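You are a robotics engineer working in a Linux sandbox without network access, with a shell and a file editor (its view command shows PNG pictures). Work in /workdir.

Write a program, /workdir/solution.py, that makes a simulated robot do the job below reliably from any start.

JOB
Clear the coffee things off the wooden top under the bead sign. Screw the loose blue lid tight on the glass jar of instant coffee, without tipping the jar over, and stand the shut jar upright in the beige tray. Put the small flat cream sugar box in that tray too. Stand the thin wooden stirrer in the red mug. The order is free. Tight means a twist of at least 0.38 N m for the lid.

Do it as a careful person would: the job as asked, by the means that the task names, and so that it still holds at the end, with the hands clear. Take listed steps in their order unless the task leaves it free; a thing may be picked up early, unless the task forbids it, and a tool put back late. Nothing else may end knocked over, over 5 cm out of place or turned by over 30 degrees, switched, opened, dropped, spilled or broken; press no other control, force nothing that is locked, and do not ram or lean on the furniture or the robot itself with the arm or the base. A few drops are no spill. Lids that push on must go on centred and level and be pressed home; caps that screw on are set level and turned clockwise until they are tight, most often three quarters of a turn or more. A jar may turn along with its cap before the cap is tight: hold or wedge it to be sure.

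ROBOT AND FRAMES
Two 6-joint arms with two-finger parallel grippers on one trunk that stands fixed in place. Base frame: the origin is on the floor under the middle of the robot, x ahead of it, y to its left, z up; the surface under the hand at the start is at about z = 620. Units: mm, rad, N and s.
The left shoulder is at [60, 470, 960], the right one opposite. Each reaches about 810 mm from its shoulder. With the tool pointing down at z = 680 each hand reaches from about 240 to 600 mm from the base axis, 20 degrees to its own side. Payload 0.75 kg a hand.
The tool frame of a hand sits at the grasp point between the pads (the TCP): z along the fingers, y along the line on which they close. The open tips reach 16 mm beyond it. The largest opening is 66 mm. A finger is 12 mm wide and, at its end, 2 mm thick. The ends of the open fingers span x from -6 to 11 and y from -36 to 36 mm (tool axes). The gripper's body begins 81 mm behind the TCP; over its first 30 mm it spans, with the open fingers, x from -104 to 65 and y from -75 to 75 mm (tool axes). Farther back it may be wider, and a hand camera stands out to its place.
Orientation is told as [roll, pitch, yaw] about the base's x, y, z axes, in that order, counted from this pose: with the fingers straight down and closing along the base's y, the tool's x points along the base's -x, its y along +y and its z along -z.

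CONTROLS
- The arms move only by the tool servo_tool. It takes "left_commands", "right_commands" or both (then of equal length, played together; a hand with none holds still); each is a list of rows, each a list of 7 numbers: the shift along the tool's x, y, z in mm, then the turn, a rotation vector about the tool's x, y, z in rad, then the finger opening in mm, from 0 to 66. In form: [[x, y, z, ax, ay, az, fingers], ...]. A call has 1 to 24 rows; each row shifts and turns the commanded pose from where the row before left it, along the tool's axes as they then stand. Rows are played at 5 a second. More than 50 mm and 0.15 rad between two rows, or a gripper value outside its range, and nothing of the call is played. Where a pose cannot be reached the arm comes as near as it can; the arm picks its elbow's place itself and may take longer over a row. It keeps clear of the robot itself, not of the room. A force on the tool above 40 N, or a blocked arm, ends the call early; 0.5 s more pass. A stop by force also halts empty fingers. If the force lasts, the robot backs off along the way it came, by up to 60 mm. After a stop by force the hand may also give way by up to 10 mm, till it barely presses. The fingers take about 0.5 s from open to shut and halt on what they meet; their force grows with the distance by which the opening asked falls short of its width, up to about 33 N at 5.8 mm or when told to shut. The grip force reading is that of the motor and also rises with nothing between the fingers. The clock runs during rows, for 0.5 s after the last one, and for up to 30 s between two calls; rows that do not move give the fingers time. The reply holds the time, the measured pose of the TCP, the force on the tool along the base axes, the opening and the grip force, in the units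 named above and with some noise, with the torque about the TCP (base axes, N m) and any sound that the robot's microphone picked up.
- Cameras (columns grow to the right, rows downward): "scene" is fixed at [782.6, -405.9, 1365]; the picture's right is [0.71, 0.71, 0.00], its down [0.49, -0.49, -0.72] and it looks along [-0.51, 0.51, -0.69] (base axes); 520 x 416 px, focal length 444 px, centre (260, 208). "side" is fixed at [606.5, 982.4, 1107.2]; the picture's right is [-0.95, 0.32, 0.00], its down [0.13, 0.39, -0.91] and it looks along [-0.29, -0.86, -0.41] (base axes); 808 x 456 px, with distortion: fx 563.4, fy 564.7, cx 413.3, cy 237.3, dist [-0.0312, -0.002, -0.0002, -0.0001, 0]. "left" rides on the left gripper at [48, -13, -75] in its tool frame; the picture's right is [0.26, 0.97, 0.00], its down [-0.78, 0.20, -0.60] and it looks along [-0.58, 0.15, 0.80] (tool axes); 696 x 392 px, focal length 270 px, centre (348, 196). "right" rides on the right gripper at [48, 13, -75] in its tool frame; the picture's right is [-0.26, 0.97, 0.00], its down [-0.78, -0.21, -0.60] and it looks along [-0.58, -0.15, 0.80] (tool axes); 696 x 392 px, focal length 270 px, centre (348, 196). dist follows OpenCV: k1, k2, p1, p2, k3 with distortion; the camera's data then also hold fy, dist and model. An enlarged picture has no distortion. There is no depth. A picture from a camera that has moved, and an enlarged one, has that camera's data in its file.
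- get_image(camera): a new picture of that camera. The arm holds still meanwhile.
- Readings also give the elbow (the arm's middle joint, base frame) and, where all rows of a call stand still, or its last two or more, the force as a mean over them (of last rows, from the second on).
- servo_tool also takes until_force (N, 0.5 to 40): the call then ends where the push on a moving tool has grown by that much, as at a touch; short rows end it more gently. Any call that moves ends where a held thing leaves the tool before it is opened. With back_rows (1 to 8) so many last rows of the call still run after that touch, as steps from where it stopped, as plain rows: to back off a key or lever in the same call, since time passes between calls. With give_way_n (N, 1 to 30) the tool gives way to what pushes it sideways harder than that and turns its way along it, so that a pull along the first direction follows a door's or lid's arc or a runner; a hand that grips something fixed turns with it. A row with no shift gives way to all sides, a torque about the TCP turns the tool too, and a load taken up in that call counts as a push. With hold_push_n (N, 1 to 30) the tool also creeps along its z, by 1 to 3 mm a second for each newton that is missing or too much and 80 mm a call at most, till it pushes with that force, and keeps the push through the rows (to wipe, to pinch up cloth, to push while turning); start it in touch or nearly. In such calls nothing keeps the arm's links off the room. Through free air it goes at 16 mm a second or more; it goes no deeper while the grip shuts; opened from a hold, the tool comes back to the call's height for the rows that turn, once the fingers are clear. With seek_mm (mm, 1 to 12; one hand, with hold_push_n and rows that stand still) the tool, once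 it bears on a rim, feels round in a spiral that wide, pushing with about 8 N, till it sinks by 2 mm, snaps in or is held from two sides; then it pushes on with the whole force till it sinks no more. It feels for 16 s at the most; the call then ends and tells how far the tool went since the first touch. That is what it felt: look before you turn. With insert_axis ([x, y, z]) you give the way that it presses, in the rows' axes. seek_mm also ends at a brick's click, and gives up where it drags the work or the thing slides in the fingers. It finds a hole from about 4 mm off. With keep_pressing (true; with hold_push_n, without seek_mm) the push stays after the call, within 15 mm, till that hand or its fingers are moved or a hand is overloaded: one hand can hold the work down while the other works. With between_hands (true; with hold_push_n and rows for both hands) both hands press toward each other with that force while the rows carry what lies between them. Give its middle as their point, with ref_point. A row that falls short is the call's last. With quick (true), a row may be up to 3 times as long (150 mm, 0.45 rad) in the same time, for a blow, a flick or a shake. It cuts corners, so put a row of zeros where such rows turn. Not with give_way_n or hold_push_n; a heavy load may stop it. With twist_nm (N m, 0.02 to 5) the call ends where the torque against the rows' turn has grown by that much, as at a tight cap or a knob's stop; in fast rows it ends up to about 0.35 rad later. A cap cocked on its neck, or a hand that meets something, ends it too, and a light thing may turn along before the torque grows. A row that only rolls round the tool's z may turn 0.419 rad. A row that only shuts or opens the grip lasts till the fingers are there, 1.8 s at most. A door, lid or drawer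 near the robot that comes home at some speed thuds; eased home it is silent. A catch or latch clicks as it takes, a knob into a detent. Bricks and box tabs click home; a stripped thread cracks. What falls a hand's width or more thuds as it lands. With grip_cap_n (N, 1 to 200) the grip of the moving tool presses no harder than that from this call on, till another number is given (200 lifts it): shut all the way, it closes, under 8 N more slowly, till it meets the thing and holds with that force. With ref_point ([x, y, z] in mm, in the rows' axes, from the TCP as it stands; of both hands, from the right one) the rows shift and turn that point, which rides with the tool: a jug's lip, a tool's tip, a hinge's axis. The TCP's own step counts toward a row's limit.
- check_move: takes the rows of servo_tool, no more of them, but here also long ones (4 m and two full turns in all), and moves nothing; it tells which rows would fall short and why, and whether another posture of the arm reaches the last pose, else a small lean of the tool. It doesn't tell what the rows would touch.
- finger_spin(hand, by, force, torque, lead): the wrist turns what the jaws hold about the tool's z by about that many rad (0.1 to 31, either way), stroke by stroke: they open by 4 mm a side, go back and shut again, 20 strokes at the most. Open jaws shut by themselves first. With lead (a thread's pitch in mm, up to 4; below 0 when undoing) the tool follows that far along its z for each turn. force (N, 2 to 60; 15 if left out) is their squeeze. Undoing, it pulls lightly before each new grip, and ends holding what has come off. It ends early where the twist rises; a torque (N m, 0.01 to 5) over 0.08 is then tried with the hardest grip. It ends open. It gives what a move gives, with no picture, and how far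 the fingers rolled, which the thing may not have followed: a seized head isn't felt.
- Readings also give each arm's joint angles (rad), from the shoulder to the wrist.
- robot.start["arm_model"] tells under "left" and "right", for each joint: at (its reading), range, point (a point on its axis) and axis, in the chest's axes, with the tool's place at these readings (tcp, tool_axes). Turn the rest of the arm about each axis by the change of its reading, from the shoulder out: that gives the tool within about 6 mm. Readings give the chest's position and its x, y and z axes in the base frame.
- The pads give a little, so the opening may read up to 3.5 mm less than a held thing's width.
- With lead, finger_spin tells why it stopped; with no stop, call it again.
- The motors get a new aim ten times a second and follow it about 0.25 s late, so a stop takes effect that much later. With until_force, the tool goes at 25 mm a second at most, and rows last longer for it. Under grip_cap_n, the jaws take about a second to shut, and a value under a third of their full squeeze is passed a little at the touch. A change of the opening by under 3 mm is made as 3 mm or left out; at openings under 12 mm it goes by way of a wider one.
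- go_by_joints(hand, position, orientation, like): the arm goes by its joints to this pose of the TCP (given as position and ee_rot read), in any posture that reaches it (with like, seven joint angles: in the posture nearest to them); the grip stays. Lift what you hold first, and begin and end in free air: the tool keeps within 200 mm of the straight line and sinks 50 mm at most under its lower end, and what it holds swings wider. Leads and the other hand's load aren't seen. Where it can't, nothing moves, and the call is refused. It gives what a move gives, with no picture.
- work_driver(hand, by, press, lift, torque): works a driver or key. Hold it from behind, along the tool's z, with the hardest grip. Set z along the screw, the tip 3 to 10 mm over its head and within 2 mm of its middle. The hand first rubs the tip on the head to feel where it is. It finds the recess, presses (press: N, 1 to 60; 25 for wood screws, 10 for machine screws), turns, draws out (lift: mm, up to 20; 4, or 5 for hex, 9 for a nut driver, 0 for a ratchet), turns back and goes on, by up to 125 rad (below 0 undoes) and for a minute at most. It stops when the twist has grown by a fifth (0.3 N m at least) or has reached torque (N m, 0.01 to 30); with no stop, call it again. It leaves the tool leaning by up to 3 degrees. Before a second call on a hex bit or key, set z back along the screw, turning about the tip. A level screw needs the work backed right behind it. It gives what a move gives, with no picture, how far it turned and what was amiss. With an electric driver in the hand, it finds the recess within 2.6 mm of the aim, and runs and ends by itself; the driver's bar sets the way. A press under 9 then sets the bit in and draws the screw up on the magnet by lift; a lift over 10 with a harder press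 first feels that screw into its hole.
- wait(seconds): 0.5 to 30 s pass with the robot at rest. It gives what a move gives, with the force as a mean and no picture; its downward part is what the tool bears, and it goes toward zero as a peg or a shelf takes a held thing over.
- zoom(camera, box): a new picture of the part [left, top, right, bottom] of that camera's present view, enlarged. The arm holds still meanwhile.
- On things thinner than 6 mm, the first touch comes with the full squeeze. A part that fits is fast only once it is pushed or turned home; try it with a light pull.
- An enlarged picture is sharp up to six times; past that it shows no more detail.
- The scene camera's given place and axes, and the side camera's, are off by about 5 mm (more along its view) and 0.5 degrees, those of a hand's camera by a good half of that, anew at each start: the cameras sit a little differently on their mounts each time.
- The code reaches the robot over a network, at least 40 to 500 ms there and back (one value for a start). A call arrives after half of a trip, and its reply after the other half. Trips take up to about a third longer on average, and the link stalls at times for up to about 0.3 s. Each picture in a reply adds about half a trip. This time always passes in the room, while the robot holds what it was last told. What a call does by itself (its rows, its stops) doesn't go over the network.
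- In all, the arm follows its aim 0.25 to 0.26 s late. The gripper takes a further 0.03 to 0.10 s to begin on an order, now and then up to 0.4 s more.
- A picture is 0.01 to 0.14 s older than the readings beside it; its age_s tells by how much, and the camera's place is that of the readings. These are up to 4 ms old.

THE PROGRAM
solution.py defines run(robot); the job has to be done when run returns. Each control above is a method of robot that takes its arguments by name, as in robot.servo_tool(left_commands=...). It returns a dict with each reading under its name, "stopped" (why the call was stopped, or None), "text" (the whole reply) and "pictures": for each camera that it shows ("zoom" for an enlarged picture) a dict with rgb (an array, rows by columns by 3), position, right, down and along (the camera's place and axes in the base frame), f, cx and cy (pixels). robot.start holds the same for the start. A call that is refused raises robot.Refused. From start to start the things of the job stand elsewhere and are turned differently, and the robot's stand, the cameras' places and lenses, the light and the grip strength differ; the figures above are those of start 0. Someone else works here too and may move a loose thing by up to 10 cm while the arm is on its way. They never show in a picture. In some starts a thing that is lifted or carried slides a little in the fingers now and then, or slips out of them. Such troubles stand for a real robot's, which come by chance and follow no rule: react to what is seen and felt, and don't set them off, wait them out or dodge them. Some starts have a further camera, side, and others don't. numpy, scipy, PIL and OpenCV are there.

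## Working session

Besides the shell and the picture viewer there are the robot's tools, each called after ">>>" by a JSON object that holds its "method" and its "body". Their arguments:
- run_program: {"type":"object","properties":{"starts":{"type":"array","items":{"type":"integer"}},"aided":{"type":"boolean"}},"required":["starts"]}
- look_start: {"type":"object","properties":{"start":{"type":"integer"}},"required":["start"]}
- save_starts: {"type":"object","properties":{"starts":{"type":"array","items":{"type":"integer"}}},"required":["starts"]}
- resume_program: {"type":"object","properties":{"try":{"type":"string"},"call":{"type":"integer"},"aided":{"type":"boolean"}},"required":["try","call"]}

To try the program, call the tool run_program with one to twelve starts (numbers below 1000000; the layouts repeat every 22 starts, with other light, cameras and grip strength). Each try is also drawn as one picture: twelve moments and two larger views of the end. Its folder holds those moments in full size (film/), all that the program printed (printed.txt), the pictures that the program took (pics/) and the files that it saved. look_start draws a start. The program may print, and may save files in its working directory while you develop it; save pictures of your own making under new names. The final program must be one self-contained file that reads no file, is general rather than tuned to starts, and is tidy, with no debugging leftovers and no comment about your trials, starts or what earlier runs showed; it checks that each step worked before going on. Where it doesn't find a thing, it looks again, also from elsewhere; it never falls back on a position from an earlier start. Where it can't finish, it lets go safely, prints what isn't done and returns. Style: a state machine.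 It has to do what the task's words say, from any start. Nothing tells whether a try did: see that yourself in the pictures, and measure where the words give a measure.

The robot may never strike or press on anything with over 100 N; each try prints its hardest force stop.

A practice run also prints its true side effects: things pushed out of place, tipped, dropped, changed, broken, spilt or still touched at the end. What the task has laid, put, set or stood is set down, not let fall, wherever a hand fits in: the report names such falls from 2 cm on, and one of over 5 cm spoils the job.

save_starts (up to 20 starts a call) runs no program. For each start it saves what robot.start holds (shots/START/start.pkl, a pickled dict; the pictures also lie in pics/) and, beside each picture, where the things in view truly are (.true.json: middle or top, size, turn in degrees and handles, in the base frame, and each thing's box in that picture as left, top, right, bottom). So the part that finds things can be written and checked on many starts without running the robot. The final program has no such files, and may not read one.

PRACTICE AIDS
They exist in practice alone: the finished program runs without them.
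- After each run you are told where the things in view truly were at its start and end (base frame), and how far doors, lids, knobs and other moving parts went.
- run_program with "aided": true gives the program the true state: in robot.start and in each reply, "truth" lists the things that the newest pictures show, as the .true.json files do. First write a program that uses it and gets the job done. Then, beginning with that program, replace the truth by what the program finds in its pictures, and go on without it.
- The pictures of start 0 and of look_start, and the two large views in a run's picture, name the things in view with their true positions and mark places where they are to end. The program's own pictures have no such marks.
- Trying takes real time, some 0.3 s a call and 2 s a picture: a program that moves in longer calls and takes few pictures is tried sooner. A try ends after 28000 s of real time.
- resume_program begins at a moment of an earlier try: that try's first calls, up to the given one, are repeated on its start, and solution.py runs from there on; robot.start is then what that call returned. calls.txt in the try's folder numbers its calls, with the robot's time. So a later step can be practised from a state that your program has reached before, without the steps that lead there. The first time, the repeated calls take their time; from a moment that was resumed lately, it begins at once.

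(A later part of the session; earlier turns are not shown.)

>>> {"method": "run_program", "body": {"starts": [128,129,130,131,132,133,134,135,136,137,138,139]}}

```text
start 128: the program ran to its end; ended at 503 s after 379 calls; force stops 0; side effects: none; picture: runs/070_start128/film.png
truly, at the start (base frame, mm): coffee jar middle [295.0, 160.0, 701.0], turned 143.0 degrees; wooden stirrer middle [308.0, -202.0, 622.0], turned 38.0 degrees; staff mug0 top [511.0, -132.0, 626.0], turned 41.0 degrees; finished work tray top [461.0, 377.0, 622.0], turned -161.0 degrees; sugar box middle [464.0, 41.0, 626.0], turned -60.0 degrees; finished work tray middle [461.0, 377.0, 640.0], turned -161.0 degrees; star charm middle [785.0, 315.0, 853.0], turned 148.0 degrees; star charm middle [787.0, 279.0, 853.0], turned -88.0 degrees; button middle [787.0, 377.0, 853.0], turned -105.0 degrees; button middle [787.0, 411.0, 853.0], turned 131.0 degrees; round bead middle [787.0, 217.0, 860.0], turned 165.0 degrees; lid middle [310.0, 10.0, 633.0], turned -90.0 degrees; round bead middle [787.0, 183.0, 860.0], turned -71.0 degrees; button middle [787.0, 314.0, 780.0], turned 80.0 degrees; round bead middle [787.0, 377.0, 787.0], turned -173.0 degrees; button middle [787.0, 280.0, 780.0], turned -156.0 degrees
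truly, at the end (base frame, mm): coffee jar middle [410.0, 358.0, 705.0], turned 161.0 degrees; wooden stirrer middle [518.0, -130.0, 680.0], turned 34.0 degrees; staff mug0 top [511.0, -132.0, 626.0], turned 41.0 degrees; finished work tray top [461.0, 377.0, 622.0], turned -161.0 degrees; sugar box middle [515.0, 395.0, 630.0], turned -31.0 degrees; lid middle [410.0, 358.0, 778.0], turned 115.0 degrees; capsule machine crank middle [580.0, -580.0, 901.0], turned to 0.0 degrees (shut 0.0, open 1110.0); finished work tray middle [461.0, 377.0, 640.0], turned -161.0 degrees; hopper capsule middle [649.0, -520.0, 1065.0], turned -91.0 degrees; mug middle [525.0, -120.0, 668.0], turned 41.0 degrees; hopper capsule middle [700.0, -520.0, 1065.0], turned -90.0 degrees; hopper capsule middle [674.0, -545.0, 1100.0], turned -90.0 degrees
truly, parts that move: capsule machine crank turns from 0 (shut) to 1110 (open) degrees: 0 at the start, 0 to 0 on the way, 0 at the end; top right small parts cabinet drawer slides from 0 (shut) to 125 (open) mm: 0 at the start, 0 to 0 on the way, 0 at the end; top third small parts cabinet drawer slides from 0 (shut) to 125 (open) mm: 0 at the start, 0 to 0 on the way, 0 at the end; second top third small parts cabinet drawer slides from 0 (shut) to 125 (open) mm: 0 at the start, 0 to 0 on the way, 0 at the end; second top second small parts cabinet drawer slides from 0 (shut) to 125 (open) mm: 0 at the start, 0 to 0 on the way, 0 at the end; second top right small parts cabinet drawer slides from 0 (shut) to 125 (open) mm: 0 at the start, 0 to 0 on the way, 0 at the end; second second third small parts cabinet drawer slides from 0 (shut) to 125 (open) mm: 0 at the start, 0 to 0 on the way, 0 at the end; top second small parts cabinet drawer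 slides from 0 (shut) to 125 (open) mm: 0 at the start, 0 to 0 on the way, 0 at the end
The job is done.

start 129: the program ran to its end; ended at 639 s after 421 calls; force stops 0; side effects: none; picture: runs/070_start129/film.png
truly, at the start (base frame, mm): coffee jar middle [339.0, 109.0, 701.0], turned 173.0 degrees; wooden stirrer middle [361.0, -231.0, 622.0], turned -167.0 degrees; staff mug0 top [552.0, -118.0, 626.0], turned 87.0 degrees; finished work tray top [596.0, 385.0, 622.0], turned -149.0 degrees; sugar box middle [512.0, 80.0, 626.0], turned 41.0 degrees; lid middle [360.0, 10.0, 633.0], turned -90.0 degrees; mug middle [553.0, -99.0, 668.0], turned 87.0 degrees
truly, at the end (base frame, mm): coffee jar middle [633.0, 405.0, 705.0], turned -150.0 degrees; wooden stirrer middle [559.0, -116.0, 680.0], turned -153.0 degrees; finished work tray top [595.0, 385.0, 622.0], turned -149.0 degrees; sugar box middle [557.0, 347.0, 630.0], turned 0.0 degrees; lid middle [633.0, 405.0, 777.0], turned 137.0 degrees; capsule machine crank middle [630.0, -580.0, 901.0], turned to 0.0 degrees (shut 0.0, open 1110.0); hopper capsule middle [699.0, -519.0, 1065.0], turned -91.0 degrees; mug middle [553.0, -99.0, 668.0], turned 87.0 degrees; finished work tray middle [595.0, 385.0, 640.0], turned -149.0 degrees
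truly, parts that move: top right small parts cabinet drawer slides from 0 (shut) to 125 (open) mm: 0 at the start, 0 to 0 on the way, 0 at the end; top third small parts cabinet drawer slides from 0 (shut) to 125 (open) mm: 0 at the start, 0 to 0 on the way, 0 at the end; second top third small parts cabinet drawer slides from 0 (shut) to 125 (open) mm: 0 at the start, 0 to 0 on the way, 0 at the end; second top right small parts cabinet drawer slides from 0 (shut) to 125 (open) mm: 0 at the start, 0 to 0 on the way, 0 at the end; top plan chest drawer slides from 0 (shut) to 613 (open) mm: 0 at the start, 0 to 0 on the way, 0 at the end; capsule machine crank turns from 0 (shut) to 1110 (open) degrees: 0 at the start, 0 to 0 on the way, 0 at the end; top second small parts cabinet drawer slides from 0 (shut) to 125 (open) mm: 0 at the start, 0 to 0 on the way, 0 at the end; second plan chest drawer slides from 0 (shut) to 613 (open) mm: -0 at the start, -0 to -0 on the way, -0 at the end
The job is done.

start 130: the program ran to its end; ended at 600 s after 420 calls; force stops 0; side effects: none; picture: runs/070_start130/film.png
truly, at the start (base frame, mm): coffee jar middle [272.0, 99.0, 701.0], turned 90.0 degrees; wooden stirrer middle [328.0, -333.0, 622.0], turned -34.0 degrees; staff mug0 top [587.0, -113.0, 626.0], turned 113.0 degrees; finished work tray top [420.0, 418.0, 622.0], turned 152.0 degrees; sugar box middle [453.0, 112.0, 626.0], turned 111.0 degrees; lid middle [310.0, -40.0, 633.0], turned -90.0 degrees; mug middle [580.0, -96.0, 668.0], turned 113.0 degrees; letter S bead middle [786.0, -103.0, 859.0], turned -62.0 degrees; finished work tray middle [420.0, 418.0, 640.0], turned 152.0 degrees; letter S bead middle [786.0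, -69.0, 859.0], turned -98.0 degrees; letter T bead middle [786.0, -166.0, 859.0], turned -98.0 degrees; letter T bead middle [786.0, -200.0, 859.0], turned -62.0 degrees; letter R bead middle [786.0, -6.0, 859.0], turned -62.0 degrees; star charm middle [785.0, 265.0, 853.0], turned 148.0 degrees; star charm middle [787.0, 229.0, 853.0], turned -88.0 degrees; letter M bead middle [786.0, -103.0, 786.0], turned -62.0 degrees
truly, at the end (base frame, mm): coffee jar middle [371.0, 448.0, 705.0], turned 146.0 degrees; wooden stirrer middle [601.0, -100.0, 688.0], turned 36.0 degrees; staff mug0 top [587.0, -113.0, 626.0], turned 113.0 degrees; finished work tray top [420.0, 418.0, 622.0], turned 152.0 degrees; sugar box middle [470.0, 392.0, 630.0], turned 79.0 degrees; lid middle [371.0, 448.0, 778.0], turned 66.0 degrees; finished work tray middle [420.0, 418.0, 640.0], turned 152.0 degrees; capsule machine crank middle [580.0, -630.0, 901.0], turned to 0.0 degrees (shut 0.0, open 1110.0); hopper capsule middle [649.0, -570.0, 1065.0], turned -91.0 degrees; mug middle [580.0, -96.0, 668.0], turned 113.0 degrees; hopper capsule middle [700.0, -570.0, 1065.0], turned -90.0 degrees
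truly, parts that move: top third small parts cabinet drawer slides from 0 (shut) to 125 (open) mm: 0 at the start, 0 to 0 on the way, 0 at the end; top right small parts cabinet drawer slides from 0 (shut) to 125 (open) mm: 0 at the start, 0 to 0 on the way, 0 at the end; top second small parts cabinet drawer slides from 0 (shut) to 125 (open) mm: 0 at the start, 0 to 0 on the way, 0 at the end; second third small parts cabinet drawer slides from 0 (shut) to 125 (open) mm: 0 at the start, 0 to 0 on the way, 0 at the end; second right small parts cabinet drawer slides from 0 (shut) to 125 (open) mm: 0 at the start, 0 to 0 on the way, 0 at the end; second second small parts cabinet drawer slides from 0 (shut) to 125 (open) mm: 0 at the start, 0 to 0 on the way, 0 at the end; second top third small parts cabinet drawer slides from 0 (shut) to 125 (open) mm: 0 at the start, 0 to 0 on the way, 0 at the end; second top second small parts cabinet drawer slides from 0 (shut) to 125 (open) mm: 0 at the start, 0 to 0 on the way, 0 at the end
The job is done.

start 131: the program ran to its end; ended at 783 s after 485 calls; force stops 0; side effects: none; picture: runs/070_start131/film.png
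truly, at the start (base frame, mm): coffee jar middle [488.0, 51.0, 701.0], turned 130.0 degrees; wooden stirrer middle [311.0, -342.0, 622.0], turned -94.0 degrees; staff mug0 top [510.0, -158.0, 626.0], turned 170.0 degrees; finished work tray top [492.0, 336.0, 622.0], turned -35.0 degrees; sugar box middle [451.0, -56.0, 626.0], turned 157.0 degrees; finished work tray middle [492.0, 336.0, 640.0], turned -35.0 degrees; lid middle [310.0, -90.0, 633.0], turned -90.0 degrees; star charm middle [785.0, 215.0, 853.0], turned 148.0 degrees; star charm middle [787.0, 179.0, 853.0], turned -88.0 degrees; round bead middle [787.0, 117.0, 860.0], turned 165.0 degrees; button middle [787.0, 277.0, 853.0], turned -105.0 degrees; button middle [787.0, 311.0, 853.0], turned 131.0 degrees; round bead middle [787.0, 83.0, 860.0], turned -71.0 degrees; mug middle [492.0, -155.0, 668.0], turned 170.0 degrees; button middle [787.0, 214.0, 780.0], turned 80.0 degrees; button middle [787.0, 180.0, 780.0], turned -156.0 degrees
truly, at the end (base frame, mm): coffee jar middle [442.0, 368.0, 705.0], turned 118.0 degrees; wooden stirrer middle [527.0, -145.0, 688.0], turned -147.0 degrees; staff mug0 top [510.0, -158.0, 626.0], turned 170.0 degrees; finished work tray top [492.0, 336.0, 622.0], turned -35.0 degrees; sugar box middle [540.0, 302.0, 630.0], turned 1.0 degrees; lid middle [442.0, 368.0, 778.0], turned 170.0 degrees; mug middle [492.0, -155.0, 668.0], turned 170.0 degrees; finished work tray middle [492.0, 336.0, 640.0], turned -35.0 degrees; capsule machine crank middle [580.0, -680.0, 901.0], turned to 0.0 degrees (shut 0.0, open 1110.0); hopper capsule middle [649.0, -620.0, 1065.0], turned -91.0 degrees
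truly, parts that move: top third small parts cabinet drawer slides from 0 (shut) to 125 (open) mm: 0 at the start, 0 to 0 on the way, 0 at the end; top second small parts cabinet drawer slides from 0 (shut) to 125 (open) mm: 0 at the start, 0 to 0 on the way, 0 at the end; top plan chest drawer slides from 0 (shut) to 613 (open) mm: 0 at the start, 0 to 0 on the way, 0 at the end; second top second small parts cabinet drawer slides from 0 (shut) to 125 (open) mm: 0 at the start, 0 to 0 on the way, 0 at the end; top left small parts cabinet drawer slides from 0 (shut) to 125 (open) mm: 0 at the start, 0 to 0 on the way, 0 at the end; second top right small parts cabinet drawer slides from 0 (shut) to 125 (open) mm: 0 at the start, 0 to 0 on the way, 0 at the end; second top third small parts cabinet drawer slides from 0 (shut) to 125 (open) mm: 0 at the start, 0 to 0 on the way, 0 at the end; capsule machine crank turns from 0 (shut) to 1110 (open) degrees: 0 at the start, 0 to 0 on the way, 0 at the end
The job is done.

start 132: the program ran to its end; ended at 540 s after 422 calls; force stops 0; side effects: none; picture: runs/070_start132/film.png
truly, at the start (base frame, mm): coffee jar middle [256.0, 176.0, 701.0], turned 21.0 degrees; wooden stirrer middle [470.0, -134.0, 622.0], turned -174.0 degrees; staff mug0 top [362.0, -33.0, 626.0], turned -2.0 degrees; finished work tray top [361.0, 405.0, 622.0], turned -40.0 degrees; sugar box middle [619.0, 189.0, 626.0], turned -34.0 degrees; mug middle [381.0, -34.0, 668.0], turned -2.0 degrees; lid middle [310.0, 60.0, 633.0], turned -90.0 degrees; finished work tray middle [361.0, 405.0, 640.0], turned -40.0 degrees; button middle [787.0, 427.0, 853.0], turned -105.0 degrees; star charm middle [785.0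, 365.0, 853.0], turned 148.0 degrees; button middle [787.0, 461.0, 853.0], turned 131.0 degrees
truly, at the end (base frame, mm): coffee jar middle [316.0, 431.0, 705.0], turned 48.0 degrees; wooden stirrer middle [367.0, -14.0, 686.0], turned 75.0 degrees; staff mug0 top [362.0, -33.0, 626.0], turned -2.0 degrees; finished work tray top [361.0, 405.0, 622.0], turned -40.0 degrees; sugar box middle [388.0, 349.0, 630.0], turned -86.0 degrees; lid middle [316.0, 431.0, 778.0], turned 120.0 degrees; capsule machine crank middle [580.0, -530.0, 901.0], turned to 0.0 degrees (shut 0.0, open 1110.0); finished work tray middle [361.0, 405.0, 640.0], turned -40.0 degrees; hopper capsule middle [649.0, -470.0, 1065.0], turned -91.0 degrees; hopper capsule middle [674.0, -495.0, 1100.0], turned -90.0 degrees; hopper capsule middle [700.0, -470.0, 1065.0], turned -90.0 degrees; mug middle [381.0, -34.0, 668.0], turned -2.0 degrees; hopper capsule middle [725.0, -495.0, 1100.0], turned -90.0 degrees; hopper capsule middle [700.0, -520.0, 1135.0], turned -90.0 degrees
truly, parts that move: capsule machine crank turns from 0 (shut) to 1110 (open) degrees: 0 at the start, 0 to 0 on the way, 0 at the end; top right small parts cabinet drawer slides from 0 (shut) to 125 (open) mm: 0 at the start, 0 to 0 on the way, 0 at the end; top third small parts cabinet drawer slides from 0 (shut) to 125 (open) mm: 0 at the start, 0 to 0 on the way, 0 at the end; second top left small parts cabinet drawer slides from 0 (shut) to 125 (open) mm: 0 at the start, 0 to 0 on the way, 0 at the end; second right small parts cabinet drawer slides from 0 (shut) to 125 (open) mm: 0 at the start, 0 to 0 on the way, 0 at the end; second top right small parts cabinet drawer slides from 0 (shut) to 125 (open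) mm: 0 at the start, 0 to 0 on the way, 0 at the end; second top third small parts cabinet drawer slides from 0 (shut) to 125 (open) mm: 0 at the start, 0 to 0 on the way, 0 at the end; top second small parts cabinet drawer slides from 0 (shut) to 125 (open) mm: 0 at the start, 0 to 0 on the way, 0 at the end
The job is done.

start 133: the program ran to its end; ended at 858 s after 525 calls; force stops 0; side effects: none; picture: runs/070_start133/film.png
truly, at the start (base frame, mm): coffee jar middle [311.0, 96.0, 701.0], turned -14.0 degrees; wooden stirrer middle [384.0, -304.0, 622.0], turned -149.0 degrees; staff mug0 top [543.0, -69.0, 626.0], turned 9.0 degrees; finished work tray top [365.0, 383.0, 622.0], turned -51.0 degrees; sugar box middle [445.0, -9.0, 626.0], turned 93.0 degrees; lid middle [310.0, -40.0, 633.0], turned -90.0 degrees; mug middle [561.0, -66.0, 668.0], turned 9.0 degrees; finished work tray middle [365.0, 383.0, 640.0], turned -51.0 degrees
truly, at the end (base frame, mm): coffee jar middle [329.0, 428.0, 705.0], turned 12.0 degrees; wooden stirrer middle [562.0, -63.0, 689.0], turned -162.0 degrees; staff mug0 top [543.0, -69.0, 626.0], turned 9.0 degrees; finished work tray top [365.0, 383.0, 622.0], turned -51.0 degrees; sugar box middle [402.0, 340.0, 630.0], turned -152.0 degrees; lid middle [329.0, 428.0, 777.0], turned 160.0 degrees; finished work tray middle [365.0, 383.0, 640.0], turned -51.0 degrees; capsule machine crank middle [580.0, -630.0, 901.0], turned to 0.0 degrees (shut 0.0, open 1110.0); hopper capsule middle [649.0, -570.0, 1065.0], turned -91.0 degrees; hopper capsule middle [649.0, -620.0, 1065.0], turned -90.0 degrees
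truly, parts that move: top third small parts cabinet drawer slides from 0 (shut) to 125 (open) mm: 0 at the start, 0 to 0 on the way, 0 at the end; top right small parts cabinet drawer slides from 0 (shut) to 125 (open) mm: 0 at the start, 0 to 0 on the way, 0 at the end; top second small parts cabinet drawer slides from 0 (shut) to 125 (open) mm: 0 at the start, 0 to 0 on the way, 0 at the end; second third small parts cabinet drawer slides from 0 (shut) to 125 (open) mm: 0 at the start, 0 to 0 on the way, 0 at the end; second right small parts cabinet drawer slides from 0 (shut) to 125 (open) mm: 0 at the start, 0 to 0 on the way, 0 at the end; second top third small parts cabinet drawer slides from 0 (shut) to 125 (open) mm: 0 at the start, 0 to 0 on the way, 0 at the end; second top second small parts cabinet drawer slides from 0 (shut) to 125 (open) mm: 0 at the start, 0 to 0 on the way, 0 at the end; top plan chest drawer slides from 0 (shut) to 613 (open) mm: 0 at the start, 0 to 0 on the way, 0 at the end
Setback: the left arm was stopped: stopped in row 2 (left hand): the held thing left the tool; the commanded pose is now the measured one.
Setback: the jar slipped out of the fingers.
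The job is done.

start 134: the program ran to its end; ended at 760 s after 523 calls; force stops 0; side effects: none; picture: runs/070_start134/film.png
truly, at the start (base frame, mm): coffee jar middle [358.0, 73.0, 701.0], turned 113.0 degrees; wooden stirrer middle [415.0, -317.0, 622.0], turned 93.0 degrees; staff mug0 top [574.0, -128.0, 626.0], turned -93.0 degrees; finished work tray top [454.0, 354.0, 622.0], turned -40.0 degrees; sugar box middle [516.0, 97.0, 626.0], turned 170.0 degrees; lid middle [360.0, -90.0, 633.0], turned -90.0 degrees; finished work tray middle [454.0, 354.0, 640.0], turned -40.0 degrees; mug middle [573.0, -147.0, 668.0], turned -93.0 degrees; letter S bead middle [836.0, -119.0, 859.0], turned -98.0 degrees; letter R bead middle [836.0, -56.0, 859.0], turned -62.0 degrees; letter S bead middle [836.0, -153.0, 859.0], turned -62.0 degrees
truly, at the end (base frame, mm): coffee jar middle [407.0, 390.0, 705.0], turned 121.0 degrees; wooden stirrer middle [592.0, -122.0, 688.0], turned 13.0 degrees; staff mug0 top [574.0, -128.0, 626.0], turned -93.0 degrees; finished work tray top [451.0, 354.0, 622.0], turned -40.0 degrees; sugar box middle [494.0, 322.0, 630.0], turned -136.0 degrees; lid middle [407.0, 390.0, 778.0], turned 49.0 degrees; finished work tray middle [451.0, 354.0, 640.0], turned -40.0 degrees; mug middle [573.0, -147.0, 668.0], turned -93.0 degrees
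truly, parts that move: top third small parts cabinet drawer slides from 0 (shut) to 125 (open) mm: 0 at the start, 0 to 0 on the way, 0 at the end; top second small parts cabinet drawer slides from 0 (shut) to 125 (open) mm: 0 at the start, 0 to 0 on the way, 0 at the end; second top second small parts cabinet drawer slides from 0 (shut) to 125 (open) mm: 0 at the start, 0 to 0 on the way, 0 at the end; top plan chest drawer slides from 0 (shut) to 613 (open) mm: 0 at the start, 0 to 0 on the way, 0 at the end; top left small parts cabinet drawer slides from 0 (shut) to 125 (open) mm: 0 at the start, 0 to 0 on the way, 0 at the end; capsule machine crank turns from 0 (shut) to 1110 (open) degrees: 0 at the start, 0 to 0 on the way, 0 at the end; second plan chest drawer slides from 0 (shut) to 613 (open) mm: -0 at the start, -0 to -0 on the way, -0 at the end; third plan chest drawer slides from 0 (shut) to 613 (open) mm: 0 at the start, 0 to 0 on the way, 0 at the end
Setback: the left arm was stopped: stopped in row 14 (left hand): the held thing left the tool; the commanded pose is now the measured one.
Setback: the right arm was stopped: stopped in row 5 (right hand): the held thing left the tool; the commanded pose is now the measured one.
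The job is done.

start 135: the program ran to its end; ended at 810 s after 570 calls; force stops 0; side effects: none; picture: runs/070_start135/film.png
truly, at the start (base frame, mm): coffee jar middle [301.0, 68.0, 701.0], turned 172.0 degrees; wooden stirrer middle [320.0, -324.0, 622.0], turned 104.0 degrees; staff mug0 top [596.0, -153.0, 626.0], turned -156.0 degrees; finished work tray top [515.0, 318.0, 622.0], turned -60.0 degrees; sugar box middle [411.0, 107.0, 626.0], turned 85.0 degrees; lid middle [310.0, -40.0, 633.0], turned -90.0 degrees; finished work tray middle [515.0, 318.0, 640.0], turned -60.0 degrees; mug middle [579.0, -161.0, 668.0], turned -156.0 degrees; star charm middle [787.0, 229.0, 853.0], turned -88.0 degrees; star charm middle [785.0, 265.0, 853.0], turned 148.0 degrees; round bead middle [787.0, 167.0, 860.0], turned 165.0 degrees; button middle [787.0, 327.0, 853.0], turned -105.0 degrees; round bead middle [787.0, 133.0, 860.0], turned -71.0 degrees; button middle [787.0, 361.0, 853.0], turned 131.0 degrees; button middle [787.0, 230.0, 780.0], turned -156.0 degrees; button middle [787.0, 264.0, 780.0], turned 80.0 degrees
truly, at the end (base frame, mm): coffee jar middle [488.0, 370.0, 705.0], turned 169.0 degrees; wooden stirrer middle [611.0, -141.0, 688.0], turned 42.0 degrees; staff mug0 top [596.0, -153.0, 626.0], turned -156.0 degrees; finished work tray top [515.0, 318.0, 622.0], turned -60.0 degrees; sugar box middle [542.0, 271.0, 630.0], turned 159.0 degrees; lid middle [488.0, 370.0, 778.0], turned 141.0 degrees; capsule machine crank middle [580.0, -630.0, 901.0], turned to 0.0 degrees (shut 0.0, open 1110.0); hopper capsule middle [649.0, -570.0, 1065.0], turned -91.0 degrees; finished work tray middle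 [515.0, 318.0, 640.0], turned -60.0 degrees; mug middle [579.0, -161.0, 668.0], turned -156.0 degrees; hopper capsule middle [700.0, -570.0, 1065.0], turned -90.0 degrees; hopper capsule middle [674.0, -595.0, 1100.0], turned -90.0 degrees
truly, parts that move: top third small parts cabinet drawer slides from 0 (shut) to 125 (open) mm: 0 at the start, 0 to 0 on the way, 0 at the end; second top third small parts cabinet drawer slides from 0 (shut) to 125 (open) mm: 0 at the start, 0 to 0 on the way, 0 at the end; top plan chest drawer slides from 0 (shut) to 613 (open) mm: 0 at the start, 0 to 0 on the way, 0 at the end; second top second small parts cabinet drawer slides from 0 (shut) to 125 (open) mm: 0 at the start, 0 to 0 on the way, 0 at the end; second second third small parts cabinet drawer slides from 0 (shut) to 125 (open) mm: 0 at the start, 0 to 0 on the way, 0 at the end; capsule machine crank turns from 0 (shut) to 1110 (open) degrees: 0 at the start, 0 to 0 on the way, 0 at the end; top second small parts cabinet drawer slides from 0 (shut) to 125 (open) mm: 0 at the start, 0 to 0 on the way, 0 at the end; second top right small parts cabinet drawer slides from 0 (shut) to 125 (open) mm: 0 at the start, 0 to 0 on the way, 0 at the end
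Setback: the left arm was stopped: stopped in row 5 (left hand): the held thing left the tool; the commanded pose is now the measured one.
Setback: the left arm was stopped: stopped in row 3 (left hand): the held thing left the tool; the commanded pose is now the measured one.
Setback: the jar has slid in the fingers.
The job is done.

start 136: the program ran to its end; ended at 753 s after 510 calls; force stops 0; side effects: none; picture: runs/070_start136/film.png
truly, at the start (base frame, mm): coffee jar middle [343.0, 34.0, 701.0], turned 71.0 degrees; wooden stirrer middle [373.0, -408.0, 622.0], turned 46.0 degrees; staff mug0 top [592.0, -178.0, 626.0], turned 38.0 degrees; finished work tray top [418.0, 325.0, 622.0], turned 40.0 degrees; sugar box middle [488.0, -57.0, 626.0], turned 15.0 degrees; lid middle [310.0, -140.0, 633.0], turned -90.0 degrees; finished work tray middle [418.0, 325.0, 640.0], turned 40.0 degrees; mug middle [607.0, -167.0, 668.0], turned 38.0 degrees; star charm middle [787.0, 129.0, 853.0], turned -88.0 degrees; star charm middle [785.0, 165.0, 853.0], turned 148.0 degrees; round bead middle [787.0, 67.0, 860.0], turned 165.0 degrees; round bead middle [787.0, 33.0, 860.0], turned -71.0 degrees; button middle [787.0, 227.0, 853.0], turned -105.0 degrees; button middle [787.0, 261.0, 853.0], turned 131.0 degrees; button middle [787.0, 130.0, 780.0], turned -156.0 degrees; button middle [787.0, 164.0, 780.0], turned 80.0 degrees
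truly, at the end (base frame, mm): coffee jar middle [462.0, 360.0, 705.0], turned 91.0 degrees; wooden stirrer middle [599.0, -177.0, 680.0], turned 26.0 degrees; staff mug0 top [592.0, -178.0, 626.0], turned 38.0 degrees; finished work tray top [418.0, 325.0, 622.0], turned 40.0 degrees; sugar box middle [401.0, 281.0, 630.0], turned -147.0 degrees; lid middle [462.0, 360.0, 777.0], turned 129.0 degrees; finished work tray middle [418.0, 325.0, 640.0], turned 40.0 degrees; mug middle [607.0, -167.0, 668.0], turned 38.0 degrees
truly, parts that move: top second small parts cabinet drawer slides from 0 (shut) to 125 (open) mm: 0 at the start, 0 to 0 on the way, 0 at the end; top third small parts cabinet drawer slides from 0 (shut) to 125 (open) mm: 0 at the start, 0 to 0 on the way, 0 at the end; top left small parts cabinet drawer slides from 0 (shut) to 125 (open) mm: 0 at the start, 0 to 0 on the way, 0 at the end; top plan chest drawer slides from 0 (shut) to 613 (open) mm: 0 at the start, 0 to 0 on the way, 0 at the end; second left small parts cabinet drawer slides from 0 (shut) to 125 (open) mm: 0 at the start, 0 to 0 on the way, 0 at the end; second second small parts cabinet drawer slides from 0 (shut) to 125 (open) mm: 0 at the start, 0 to 0 on the way, 0 at the end; second plan chest drawer slides from 0 (shut) to 613 (open) mm: -0 at the start, -0 to -0 on the way, -0 at the end; third plan chest drawer slides from 0 (shut) to 613 (open) mm: 0 at the start, 0 to 0 on the way, 0 at the end
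Setback: the lid slipped out of the fingers.
Setback: the right arm was stopped: stopped in row 8 (right hand): the held thing left the tool; the commanded pose is now the measured one.
The job is done.

start 137: the program ran to its end; ended at 794 s after 524 calls; force stops 0; side effects: none; picture: runs/070_start137/film.png
truly, at the start (base frame, mm): coffee jar middle [264.0, 69.0, 701.0], turned -71.0 degrees; wooden stirrer middle [283.0, -276.0, 622.0], turned -175.0 degrees; staff mug0 top [449.0, -234.0, 626.0], turned -150.0 degrees; finished work tray top [544.0, 359.0, 622.0], turned 80.0 degrees; sugar box middle [506.0, 61.0, 626.0], turned -153.0 degrees; finished work tray middle [544.0, 359.0, 640.0], turned 80.0 degrees; star charm middle [787.0, 229.0, 853.0], turned -88.0 degrees; star charm middle [785.0, 265.0, 853.0], turned 148.0 degrees; round bead middle [787.0, 167.0, 860.0], turned 165.0 degrees; button middle [786.0, 327.0, 853.0], turned -105.0 degrees; round bead middle [786.0, 134.0, 860.0], turned -71.0 degrees; button middle [786.0, 361.0, 853.0], turned 131.0 degrees; mug middle [433.0, -243.0, 668.0], turned -150.0 degrees; button middle [786.0, 230.0, 780.0], turned -156.0 degrees; button middle [786.0, 264.0, 780.0], turned 80.0 degrees; lid middle [310.0, -40.0, 633.0], turned -90.0 degrees
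truly, at the end (base frame, mm): coffee jar middle [550.0, 413.0, 705.0], turned -5.0 degrees; wooden stirrer middle [463.0, -221.0, 686.0], turned -131.0 degrees; staff mug0 top [449.0, -234.0, 626.0], turned -150.0 degrees; finished work tray top [544.0, 359.0, 622.0], turned 80.0 degrees; sugar box middle [539.0, 302.0, 630.0], turned 43.0 degrees; lid middle [550.0, 413.0, 778.0], turned 52.0 degrees; mug middle [433.0, -243.0, 668.0], turned -150.0 degrees; hopper capsule middle [649.0, -569.0, 1065.0], turned -91.0 degrees; finished work tray middle [544.0, 359.0, 640.0], turned 80.0 degrees; hopper capsule middle [649.0, -620.0, 1065.0], turned -90.0 degrees; hopper capsule middle [700.0, -569.0, 1065.0], turned -90.0 degrees
truly, parts that move: top third small parts cabinet drawer slides from 0 (shut) to 125 (open) mm: 0 at the start, 0 to 0 on the way, 0 at the end; top second small parts cabinet drawer slides from 0 (shut) to 125 (open) mm: 0 at the start, 0 to 0 on the way, 0 at the end; top left small parts cabinet drawer slides from 0 (shut) to 125 (open) mm: 0 at the start, 0 to 0 on the way, 0 at the end; top plan chest drawer slides from 0 (shut) to 613 (open) mm: 0 at the start, 0 to 0 on the way, 0 at the end; second plan chest drawer slides from 0 (shut) to 613 (open) mm: -0 at the start, -0 to -0 on the way, -0 at the end; capsule machine crank turns from 0 (shut) to 1110 (open) degrees: 0 at the start, 0 to 0 on the way, 0 at the end; top right small parts cabinet drawer slides from 0 (shut) to 125 (open) mm: 0 at the start, 0 to 0 on the way, 0 at the end; third plan chest drawer slides from 0 (shut) to 613 (open) mm: 0 at the start, 0 to 0 on the way, 0 at the end
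Setback: the sugar box is not where it was expected.
The job is done.

start 138: the program ran to its end; ended at 624 s after 461 calls; force stops 0; side effects: none; picture: runs/070_start138/film.png
truly, at the start (base frame, mm): coffee jar middle [373.0, 69.0, 701.0], turned 120.0 degrees; wooden stirrer middle [443.0, -253.0, 622.0], turned -151.0 degrees; staff mug0 top [523.0, -54.0, 626.0], turned -56.0 degrees; finished work tray top [461.0, 395.0, 622.0], turned -115.0 degrees; sugar box middle [485.0, 128.0, 626.0], turned 1.0 degrees; mug middle [533.0, -69.0, 668.0], turned -56.0 degrees; lid middle [310.0, -40.0, 633.0], turned -90.0 degrees; finished work tray middle [461.0, 395.0, 640.0], turned -115.0 degrees; letter S bead middle [786.0, -68.0, 859.0], turned -98.0 degrees; letter S bead middle [787.0, -102.0, 859.0], turned -62.0 degrees; button middle [786.0, 361.0, 853.0], turned 131.0 degrees; button middle [786.0, 327.0, 853.0], turned -105.0 degrees; letter R bead middle [786.0, -5.0, 859.0], turned -62.0 degrees; round bead middle [787.0, 425.0, 860.0], turned -122.0 degrees; letter T bead middle [786.0, -165.0, 859.0], turned -98.0 degrees; star charm middle [785.0, 265.0, 853.0], turned 148.0 degrees
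truly, at the end (base frame, mm): coffee jar middle [486.0, 447.0, 705.0], turned 147.0 degrees; wooden stirrer middle [536.0, -39.0, 688.0], turned -140.0 degrees; staff mug0 top [523.0, -54.0, 626.0], turned -56.0 degrees; finished work tray top [461.0, 395.0, 622.0], turned -115.0 degrees; sugar box middle [439.0, 346.0, 630.0], turned 20.0 degrees; lid middle [486.0, 447.0, 778.0], turned 94.0 degrees; finished work tray middle [461.0, 395.0, 640.0], turned -115.0 degrees; mug middle [533.0, -69.0, 668.0], turned -56.0 degrees
truly, parts that move: top third small parts cabinet drawer slides from 0 (shut) to 125 (open) mm: 0 at the start, 0 to 0 on the way, 0 at the end; top right small parts cabinet drawer slides from 0 (shut) to 125 (open) mm: 0 at the start, 0 to 0 on the way, 0 at the end; top second small parts cabinet drawer slides from 0 (shut) to 125 (open) mm: 0 at the start, 0 to 0 on the way, 0 at the end; top left small parts cabinet drawer slides from 0 (shut) to 125 (open) mm: 0 at the start, 0 to 0 on the way, 0 at the end; second top right small parts cabinet drawer slides from 0 (shut) to 125 (open) mm: 0 at the start, 0 to 0 on the way, 0 at the end; capsule machine crank turns from 0 (shut) to 1110 (open) degrees: 0 at the start, 0 to 0 on the way, 0 at the end; top plan chest drawer slides from 0 (shut) to 613 (open) mm: 0 at the start, 0 to 0 on the way, 0 at the end; second plan chest drawer slides from 0 (shut) to 613 (open) mm: -0 at the start, -0 to -0 on the way, -0 at the end
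Setback: the sugar box is not where it was expected.
The job is done.

start 139: the program ran to its end; ended at 670 s after 450 calls; force stops 0; side effects: none; picture: runs/070_start139/film.png
truly, at the start (base frame, mm): coffee jar middle [359.0, 121.0, 701.0], turned -57.0 degrees; wooden stirrer middle [363.0, -198.0, 622.0], turned -90.0 degrees; staff mug0 top [487.0, -182.0, 626.0], turned 106.0 degrees; finished work tray top [455.0, 340.0, 622.0], turned 85.0 degrees; sugar box middle [559.0, 120.0, 626.0], turned 110.0 degrees; lid middle [360.0, 10.0, 633.0], turned -90.0 degrees; mug middle [482.0, -164.0, 668.0], turned 106.0 degrees; finished work tray middle [455.0, 340.0, 640.0], turned 85.0 degrees
truly, at the end (base frame, mm): coffee jar middle [455.0, 406.0, 705.0], turned -33.0 degrees; wooden stirrer middle [493.0, -182.0, 691.0], turned -107.0 degrees; staff mug0 top [487.0, -182.0, 626.0], turned 106.0 degrees; finished work tray top [455.0, 340.0, 622.0], turned 85.0 degrees; sugar box middle [451.0, 285.0, 630.0], turned 133.0 degrees; lid middle [455.0, 406.0, 777.0], turned 94.0 degrees; mug middle [482.0, -164.0, 668.0], turned 106.0 degrees; finished work tray middle [455.0, 340.0, 640.0], turned 85.0 degrees; capsule machine crank middle [630.0, -580.0, 901.0], turned to 0.0 degrees (shut 0.0, open 1110.0); hopper capsule middle [699.0, -520.0, 1065.0], turned -91.0 degrees; hopper capsule middle [699.0, -570.0, 1065.0], turned -90.0 degrees
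truly, parts that move: top right small parts cabinet drawer slides from 0 (shut) to 125 (open) mm: 0 at the start, 0 to 0 on the way, 0 at the end; top third small parts cabinet drawer slides from 0 (shut) to 125 (open) mm: 0 at the start, 0 to 0 on the way, 0 at the end; top plan chest drawer slides from 0 (shut) to 613 (open) mm: 0 at the start, 0 to 0 on the way, 0 at the end; capsule machine crank turns from 0 (shut) to 1110 (open) degrees: 0 at the start, 0 to 0 on the way, 0 at the end; top second small parts cabinet drawer slides from 0 (shut) to 125 (open) mm: 0 at the start, 0 to 0 on the way, 0 at the end; second plan chest drawer slides from 0 (shut) to 613 (open) mm: -0 at the start, -0 to -0 on the way, -0 at the end; third plan chest drawer slides from 0 (shut) to 613 (open) mm: 0 at the start, 0 to 0 on the way, 0 at the end; second top right small parts cabinet drawer slides from 0 (shut) to 125 (open) mm: 0 at the start, 0 to 0 on the way, 0 at the end
Setback: the sugar box is not where it was expected.
The job is done.
```

```bash
cd /workdir; cmp solution.py dev/solution_069.py && echo same; for s in 133 134 135 136; do echo "== $s"; cat runs/070_start$s/printed.txt | cut -c1-200; ls runs/070_start$s | tr '\n' ' '; echo; done; cd dev; sed -n 1,40p t_surv.py
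```

```text
same
== 133
Setback: the left arm was stopped: stopped in row 2 (left hand): the held thing left the tool; the commanded pose is now the measured one.
Setback: the jar slipped out of the fingers.
The job is done.
calls.txt film film.png pics printed.txt solution.py 
== 134
Setback: the left arm was stopped: stopped in row 14 (left hand): the held thing left the tool; the commanded pose is now the measured one.
Setback: the right arm was stopped: stopped in row 5 (right hand): the held thing left the tool; the commanded pose is now the measured one.
The job is done.
calls.txt film film.png pics printed.txt solution.py 
== 135
Setback: the left arm was stopped: stopped in row 5 (left hand): the held thing left the tool; the commanded pose is now the measured one.
Setback: the left arm was stopped: stopped in row 3 (left hand): the held thing left the tool; the commanded pose is now the measured one.
Setback: the jar has slid in the fingers.
The job is done.
calls.txt film film.png pics printed.txt solution.py 
== 136
Setback: the lid slipped out of the fingers.
Setback: the right arm was stopped: stopped in row 8 (right hand): the held thing left the tool; the commanded pose is now the measured one.
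The job is done.
calls.txt film film.png pics printed.txt solution.py 
from unrec import *
for run in sys.argv[1:]:
    print(run)
    for g,T in U(run).surveys():
        print(' ',g[0],len(g),' | '.join(f"{k[:8]} h{v[0]:.0f} ({v[1]:.0f},{v[2]:.0f},{v[3]:.0f})" for k,v in T.items() if k not in('handle',)))
```

View /workdir/runs/070_start133/film.png

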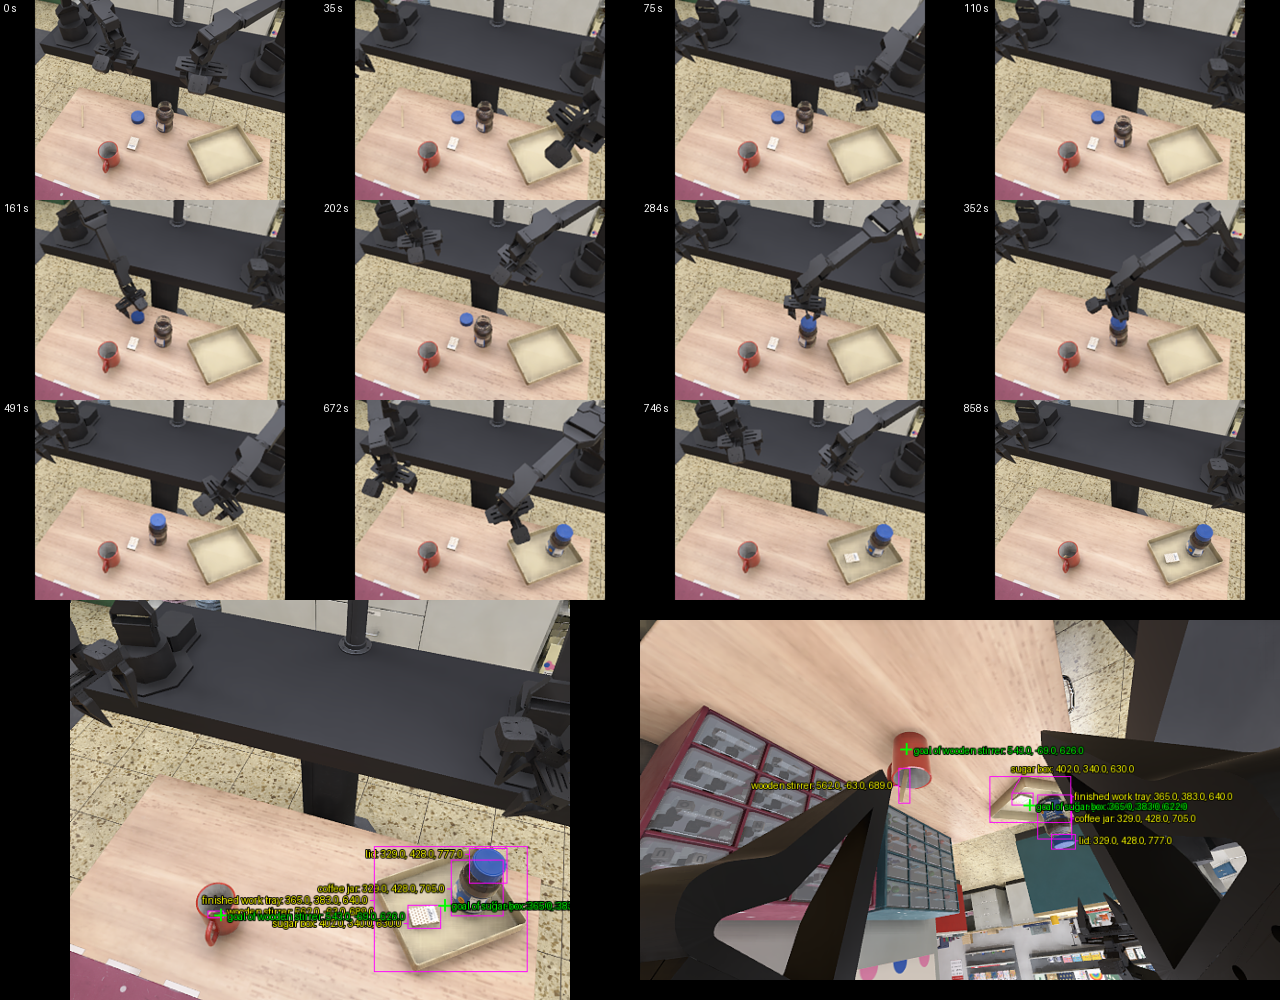

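```bash
cd /workdir/dev; timeout 550 python3 t_surv.py 070_start133 070_start134 070_start135 070_start136 2>&1 | cut -c1-210
```

```text
070_start133
  6 16 tray h40 (357,386,620) | mug h95 (542,-64,620) | jar h163 (306,98,620) | lid h26 (306,-38,620) | sugar bo h12 (441,-6,620) | stirrer h4 (383,-302,620)
  87 8 tray h40 (357,386,620) | mug h95 (542,-65,620) | jar h163 (379,115,620) | lid h26 (306,-38,620) | sugar bo h12 (441,-6,620) | stirrer h4 (383,-302,620)
  147 8 tray h40 (357,386,620) | mug h95 (542,-65,620) | jar h163 (379,115,620) | lid h26 (305,6,620) | sugar bo h12 (441,-6,620) | stirrer h4 (383,-302,620)
  215 8 tray h40 (357,385,620) | mug h95 (542,-65,620) | jar h167 (377,135,620) | sugar bo h12 (441,-6,620) | stirrer h4 (383,-302,620)
  265 8 tray h40 (357,386,620) | mug h95 (542,-65,620) | jar h167 (382,96,620) | sugar bo h12 (441,-6,620) | stirrer h4 (383,-302,620)
  346 8 tray h40 (357,386,620) | mug h95 (542,-65,620) | jar h167 (379,92,620) | sugar bo h12 (441,-6,620) | stirrer h4 (383,-302,620)
  398 8 tray h40 (357,386,620) | mug h95 (542,-65,620) | jar h167 (377,93,620) | sugar bo h12 (441,-6,620) | stirrer h4 (384,-302,620)
  450 8 tray h40 (357,386,620) | mug h95 (542,-65,620) | jar h167 (320,428,624) | sugar bo h12 (441,-6,620) | stirrer h4 (383,-302,620)
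  502 8 tray h40 (357,386,620) | mug h95 (542,-65,620) | jar h167 (320,428,624) | sugar bo h12 (394,342,624) | stirrer h4 (384,-302,620)
  559 8 tray h40 (357,385,620) | mug h95 (542,-65,620) | jar h167 (320,428,624) | sugar bo h12 (394,343,624) | stirrer h4 (542,-65,626)
070_start134
  5 16 tray h40 (458,354,620) | mug h95 (582,-129,620) | jar h163 (362,73,620) | lid h26 (365,-91,620) | sugar bo h12 (521,97,620) | stirrer h4 (421,-318,620)
  83 8 tray h40 (456,355,620) | mug h95 (583,-129,620) | jar h163 (362,75,620) | lid h26 (366,-91,620) | sugar bo h12 (498,322,624) | stirrer h4 (421,-318,620)
  146 8 tray h40 (456,355,620) | mug h95 (583,-129,620) | jar h163 (377,114,620) | lid h26 (365,-91,620) | sugar bo h12 (499,322,624) | stirrer h4 (421,-318,620)
  203 8 tray h40 (456,356,620) | mug h95 (583,-129,620) | jar h163 (377,114,620) | lid h26 (310,2,620) | sugar bo h12 (499,323,624) | stirrer h4 (421,-318,620)
  277 8 tray h40 (456,355,620) | mug h95 (583,-129,620) | jar h167 (376,120,620) | sugar bo h12 (498,322,624) | stirrer h4 (421,-318,620)
  349 8 tray h40 (456,355,620) | mug h95 (583,-129,620) | jar h167 (376,123,620) | sugar bo h12 (498,322,624) | stirrer h4 (421,-318,620)
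  400 8 tray h40 (455,355,620) | mug h95 (583,-129,620) | jar h167 (409,331,624) | sugar bo h12 (498,321,624) | stirrer h4 (421,-318,620)
  451 8 tray h40 (456,355,620) | mug h95 (583,-129,620) | jar h167 (410,389,624) | sugar bo h12 (498,322,624) | stirrer h4 (421,-318,620)
  494 8 tray h40 (456,354,620) | mug h95 (583,-129,620) | jar h167 (410,389,624) | sugar bo h12 (498,321,624) | stirrer h4 (423,-311,620)
  555 8 tray h40 (456,354,620) | mug h95 (583,-129,620) | jar h167 (410,389,624) | sugar bo h12 (498,321,624) | stirrer h4 (583,-129,626)
070_start135
  5 16 tray h40 (518,315,620) | mug h95 (593,-159,620) | jar h163 (298,66,620) | lid h26 (306,-40,620) | sugar bo h12 (410,105,620) | stirrer h4 (312,-325,620)
  83 8 tray h40 (518,315,620) | mug h95 (594,-159,620) | jar h163 (299,67,620) | lid h26 (306,-41,620) | sugar bo h12 (544,268,624) | stirrer h4 (311,-324,620)
  136 8 tray h40 (518,316,620) | mug h95 (593,-159,620) | jar h163 (349,93,620) | lid h26 (306,-40,620) | sugar bo h12 (543,268,624) | stirrer h4 (311,-324,620)
  188 8 tray h40 (518,316,620) | mug h95 (594,-159,620) | jar h163 (346,95,620) | lid h26 (306,-41,620) | sugar bo h12 (544,268,624) | stirrer h4 (312,-325,620)
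  242 8 tray h40 (518,315,620) | mug h95 (594,-159,620) | jar h163 (345,95,620) | lid h26 (306,-40,620) | sugar bo h12 (544,268,624) | stirrer h4 (312,-325,620)
  297 8 tray h40 (518,316,620) | mug h95 (594,-159,620) | jar h163 (376,114,620) | lid h26 (306,-41,620) | sugar bo h12 (544,268,624) | stirrer h4 (311,-325,620)
  350 8 tray h40 (518,316,620) | mug h95 (594,-159,620) | jar h163 (376,115,620) | lid h26 (305,6,620) | sugar bo h12 (543,268,624) | stirrer h4 (312,-325,620)
  412 8 tray h40 (518,316,620) | mug h95 (594,-159,620) | jar h167 (370,135,620) | sugar bo h12 (544,268,624) | stirrer h4 (312,-325,620)
  492 8 tray h40 (518,316,620) | mug h95 (594,-159,620) | jar h167 (372,133,620) | sugar bo h12 (544,268,624) | stirrer h4 (311,-325,620)
  548 8 tray h40 (518,316,620) | mug h95 (594,-159,620) | jar h167 (490,366,624) | sugar bo h12 (544,268,624) | stirrer h4 (311,-325,620)
  603 8 tray h40 (518,315,620) | mug h95 (594,-159,620) | jar h167 (490,366,624) | sugar bo h12 (543,267,624) | stirrer h4 (594,-159,626)
070_start136
  5 16 tray h40 (420,326,620) | mug h95 (596,-177,620) | jar h163 (345,36,620) | lid h26 (312,-139,620) | sugar bo h12 (489,-56,620) | stirrer h4 (375,-407,620)
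  85 8 tray h40 (420,326,620) | mug h95 (597,-177,620) | jar h163 (407,97,620) | lid h26 (312,-139,620) | sugar bo h12 (489,-56,620) | stirrer h4 (375,-406,620)
  139 8 tray h40 (420,326,620) | mug h95 (597,-177,620) | jar h163 (407,97,620) | lid h26 (311,-137,620) | sugar bo h12 (489,-56,620) | stirrer h4 (375,-407,620)
  194 8 tray h40 (420,326,620) | mug h95 (597,-177,620) | jar h163 (407,97,620) | lid h26 (306,6,620) | sugar bo h12 (489,-56,620) | stirrer h4 (375,-406,620)
  259 8 tray h40 (420,326,620) | mug h95 (597,-178,620) | jar h167 (404,97,620) | sugar bo h12 (489,-56,620) | stirrer h4 (375,-406,620)
  335 8 tray h40 (420,326,620) | mug h95 (597,-177,620) | jar h167 (405,98,620) | sugar bo h12 (489,-56,620) | stirrer h4 (375,-407,620)
  387 8 tray h40 (420,326,620) | mug h95 (597,-177,620) | jar h167 (463,360,624) | sugar bo h12 (489,-56,620) | stirrer h4 (375,-406,620)
  436 8 tray h40 (420,326,620) | mug h95 (597,-178,620) | jar h167 (463,360,624) | sugar bo h12 (451,-15,620) | stirrer h4 (376,-406,620)
  488 8 tray h40 (420,325,620) | mug h95 (597,-177,620) | jar h167 (463,359,624) | sugar bo h12 (402,282,624) | stirrer h4 (375,-407,620)
  542 8 tray h40 (420,326,620) | mug h95 (596,-178,620) | jar h167 (463,360,624) | sugar bo h12 (402,282,624) | stirrer h4 (596,-178,626)
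```

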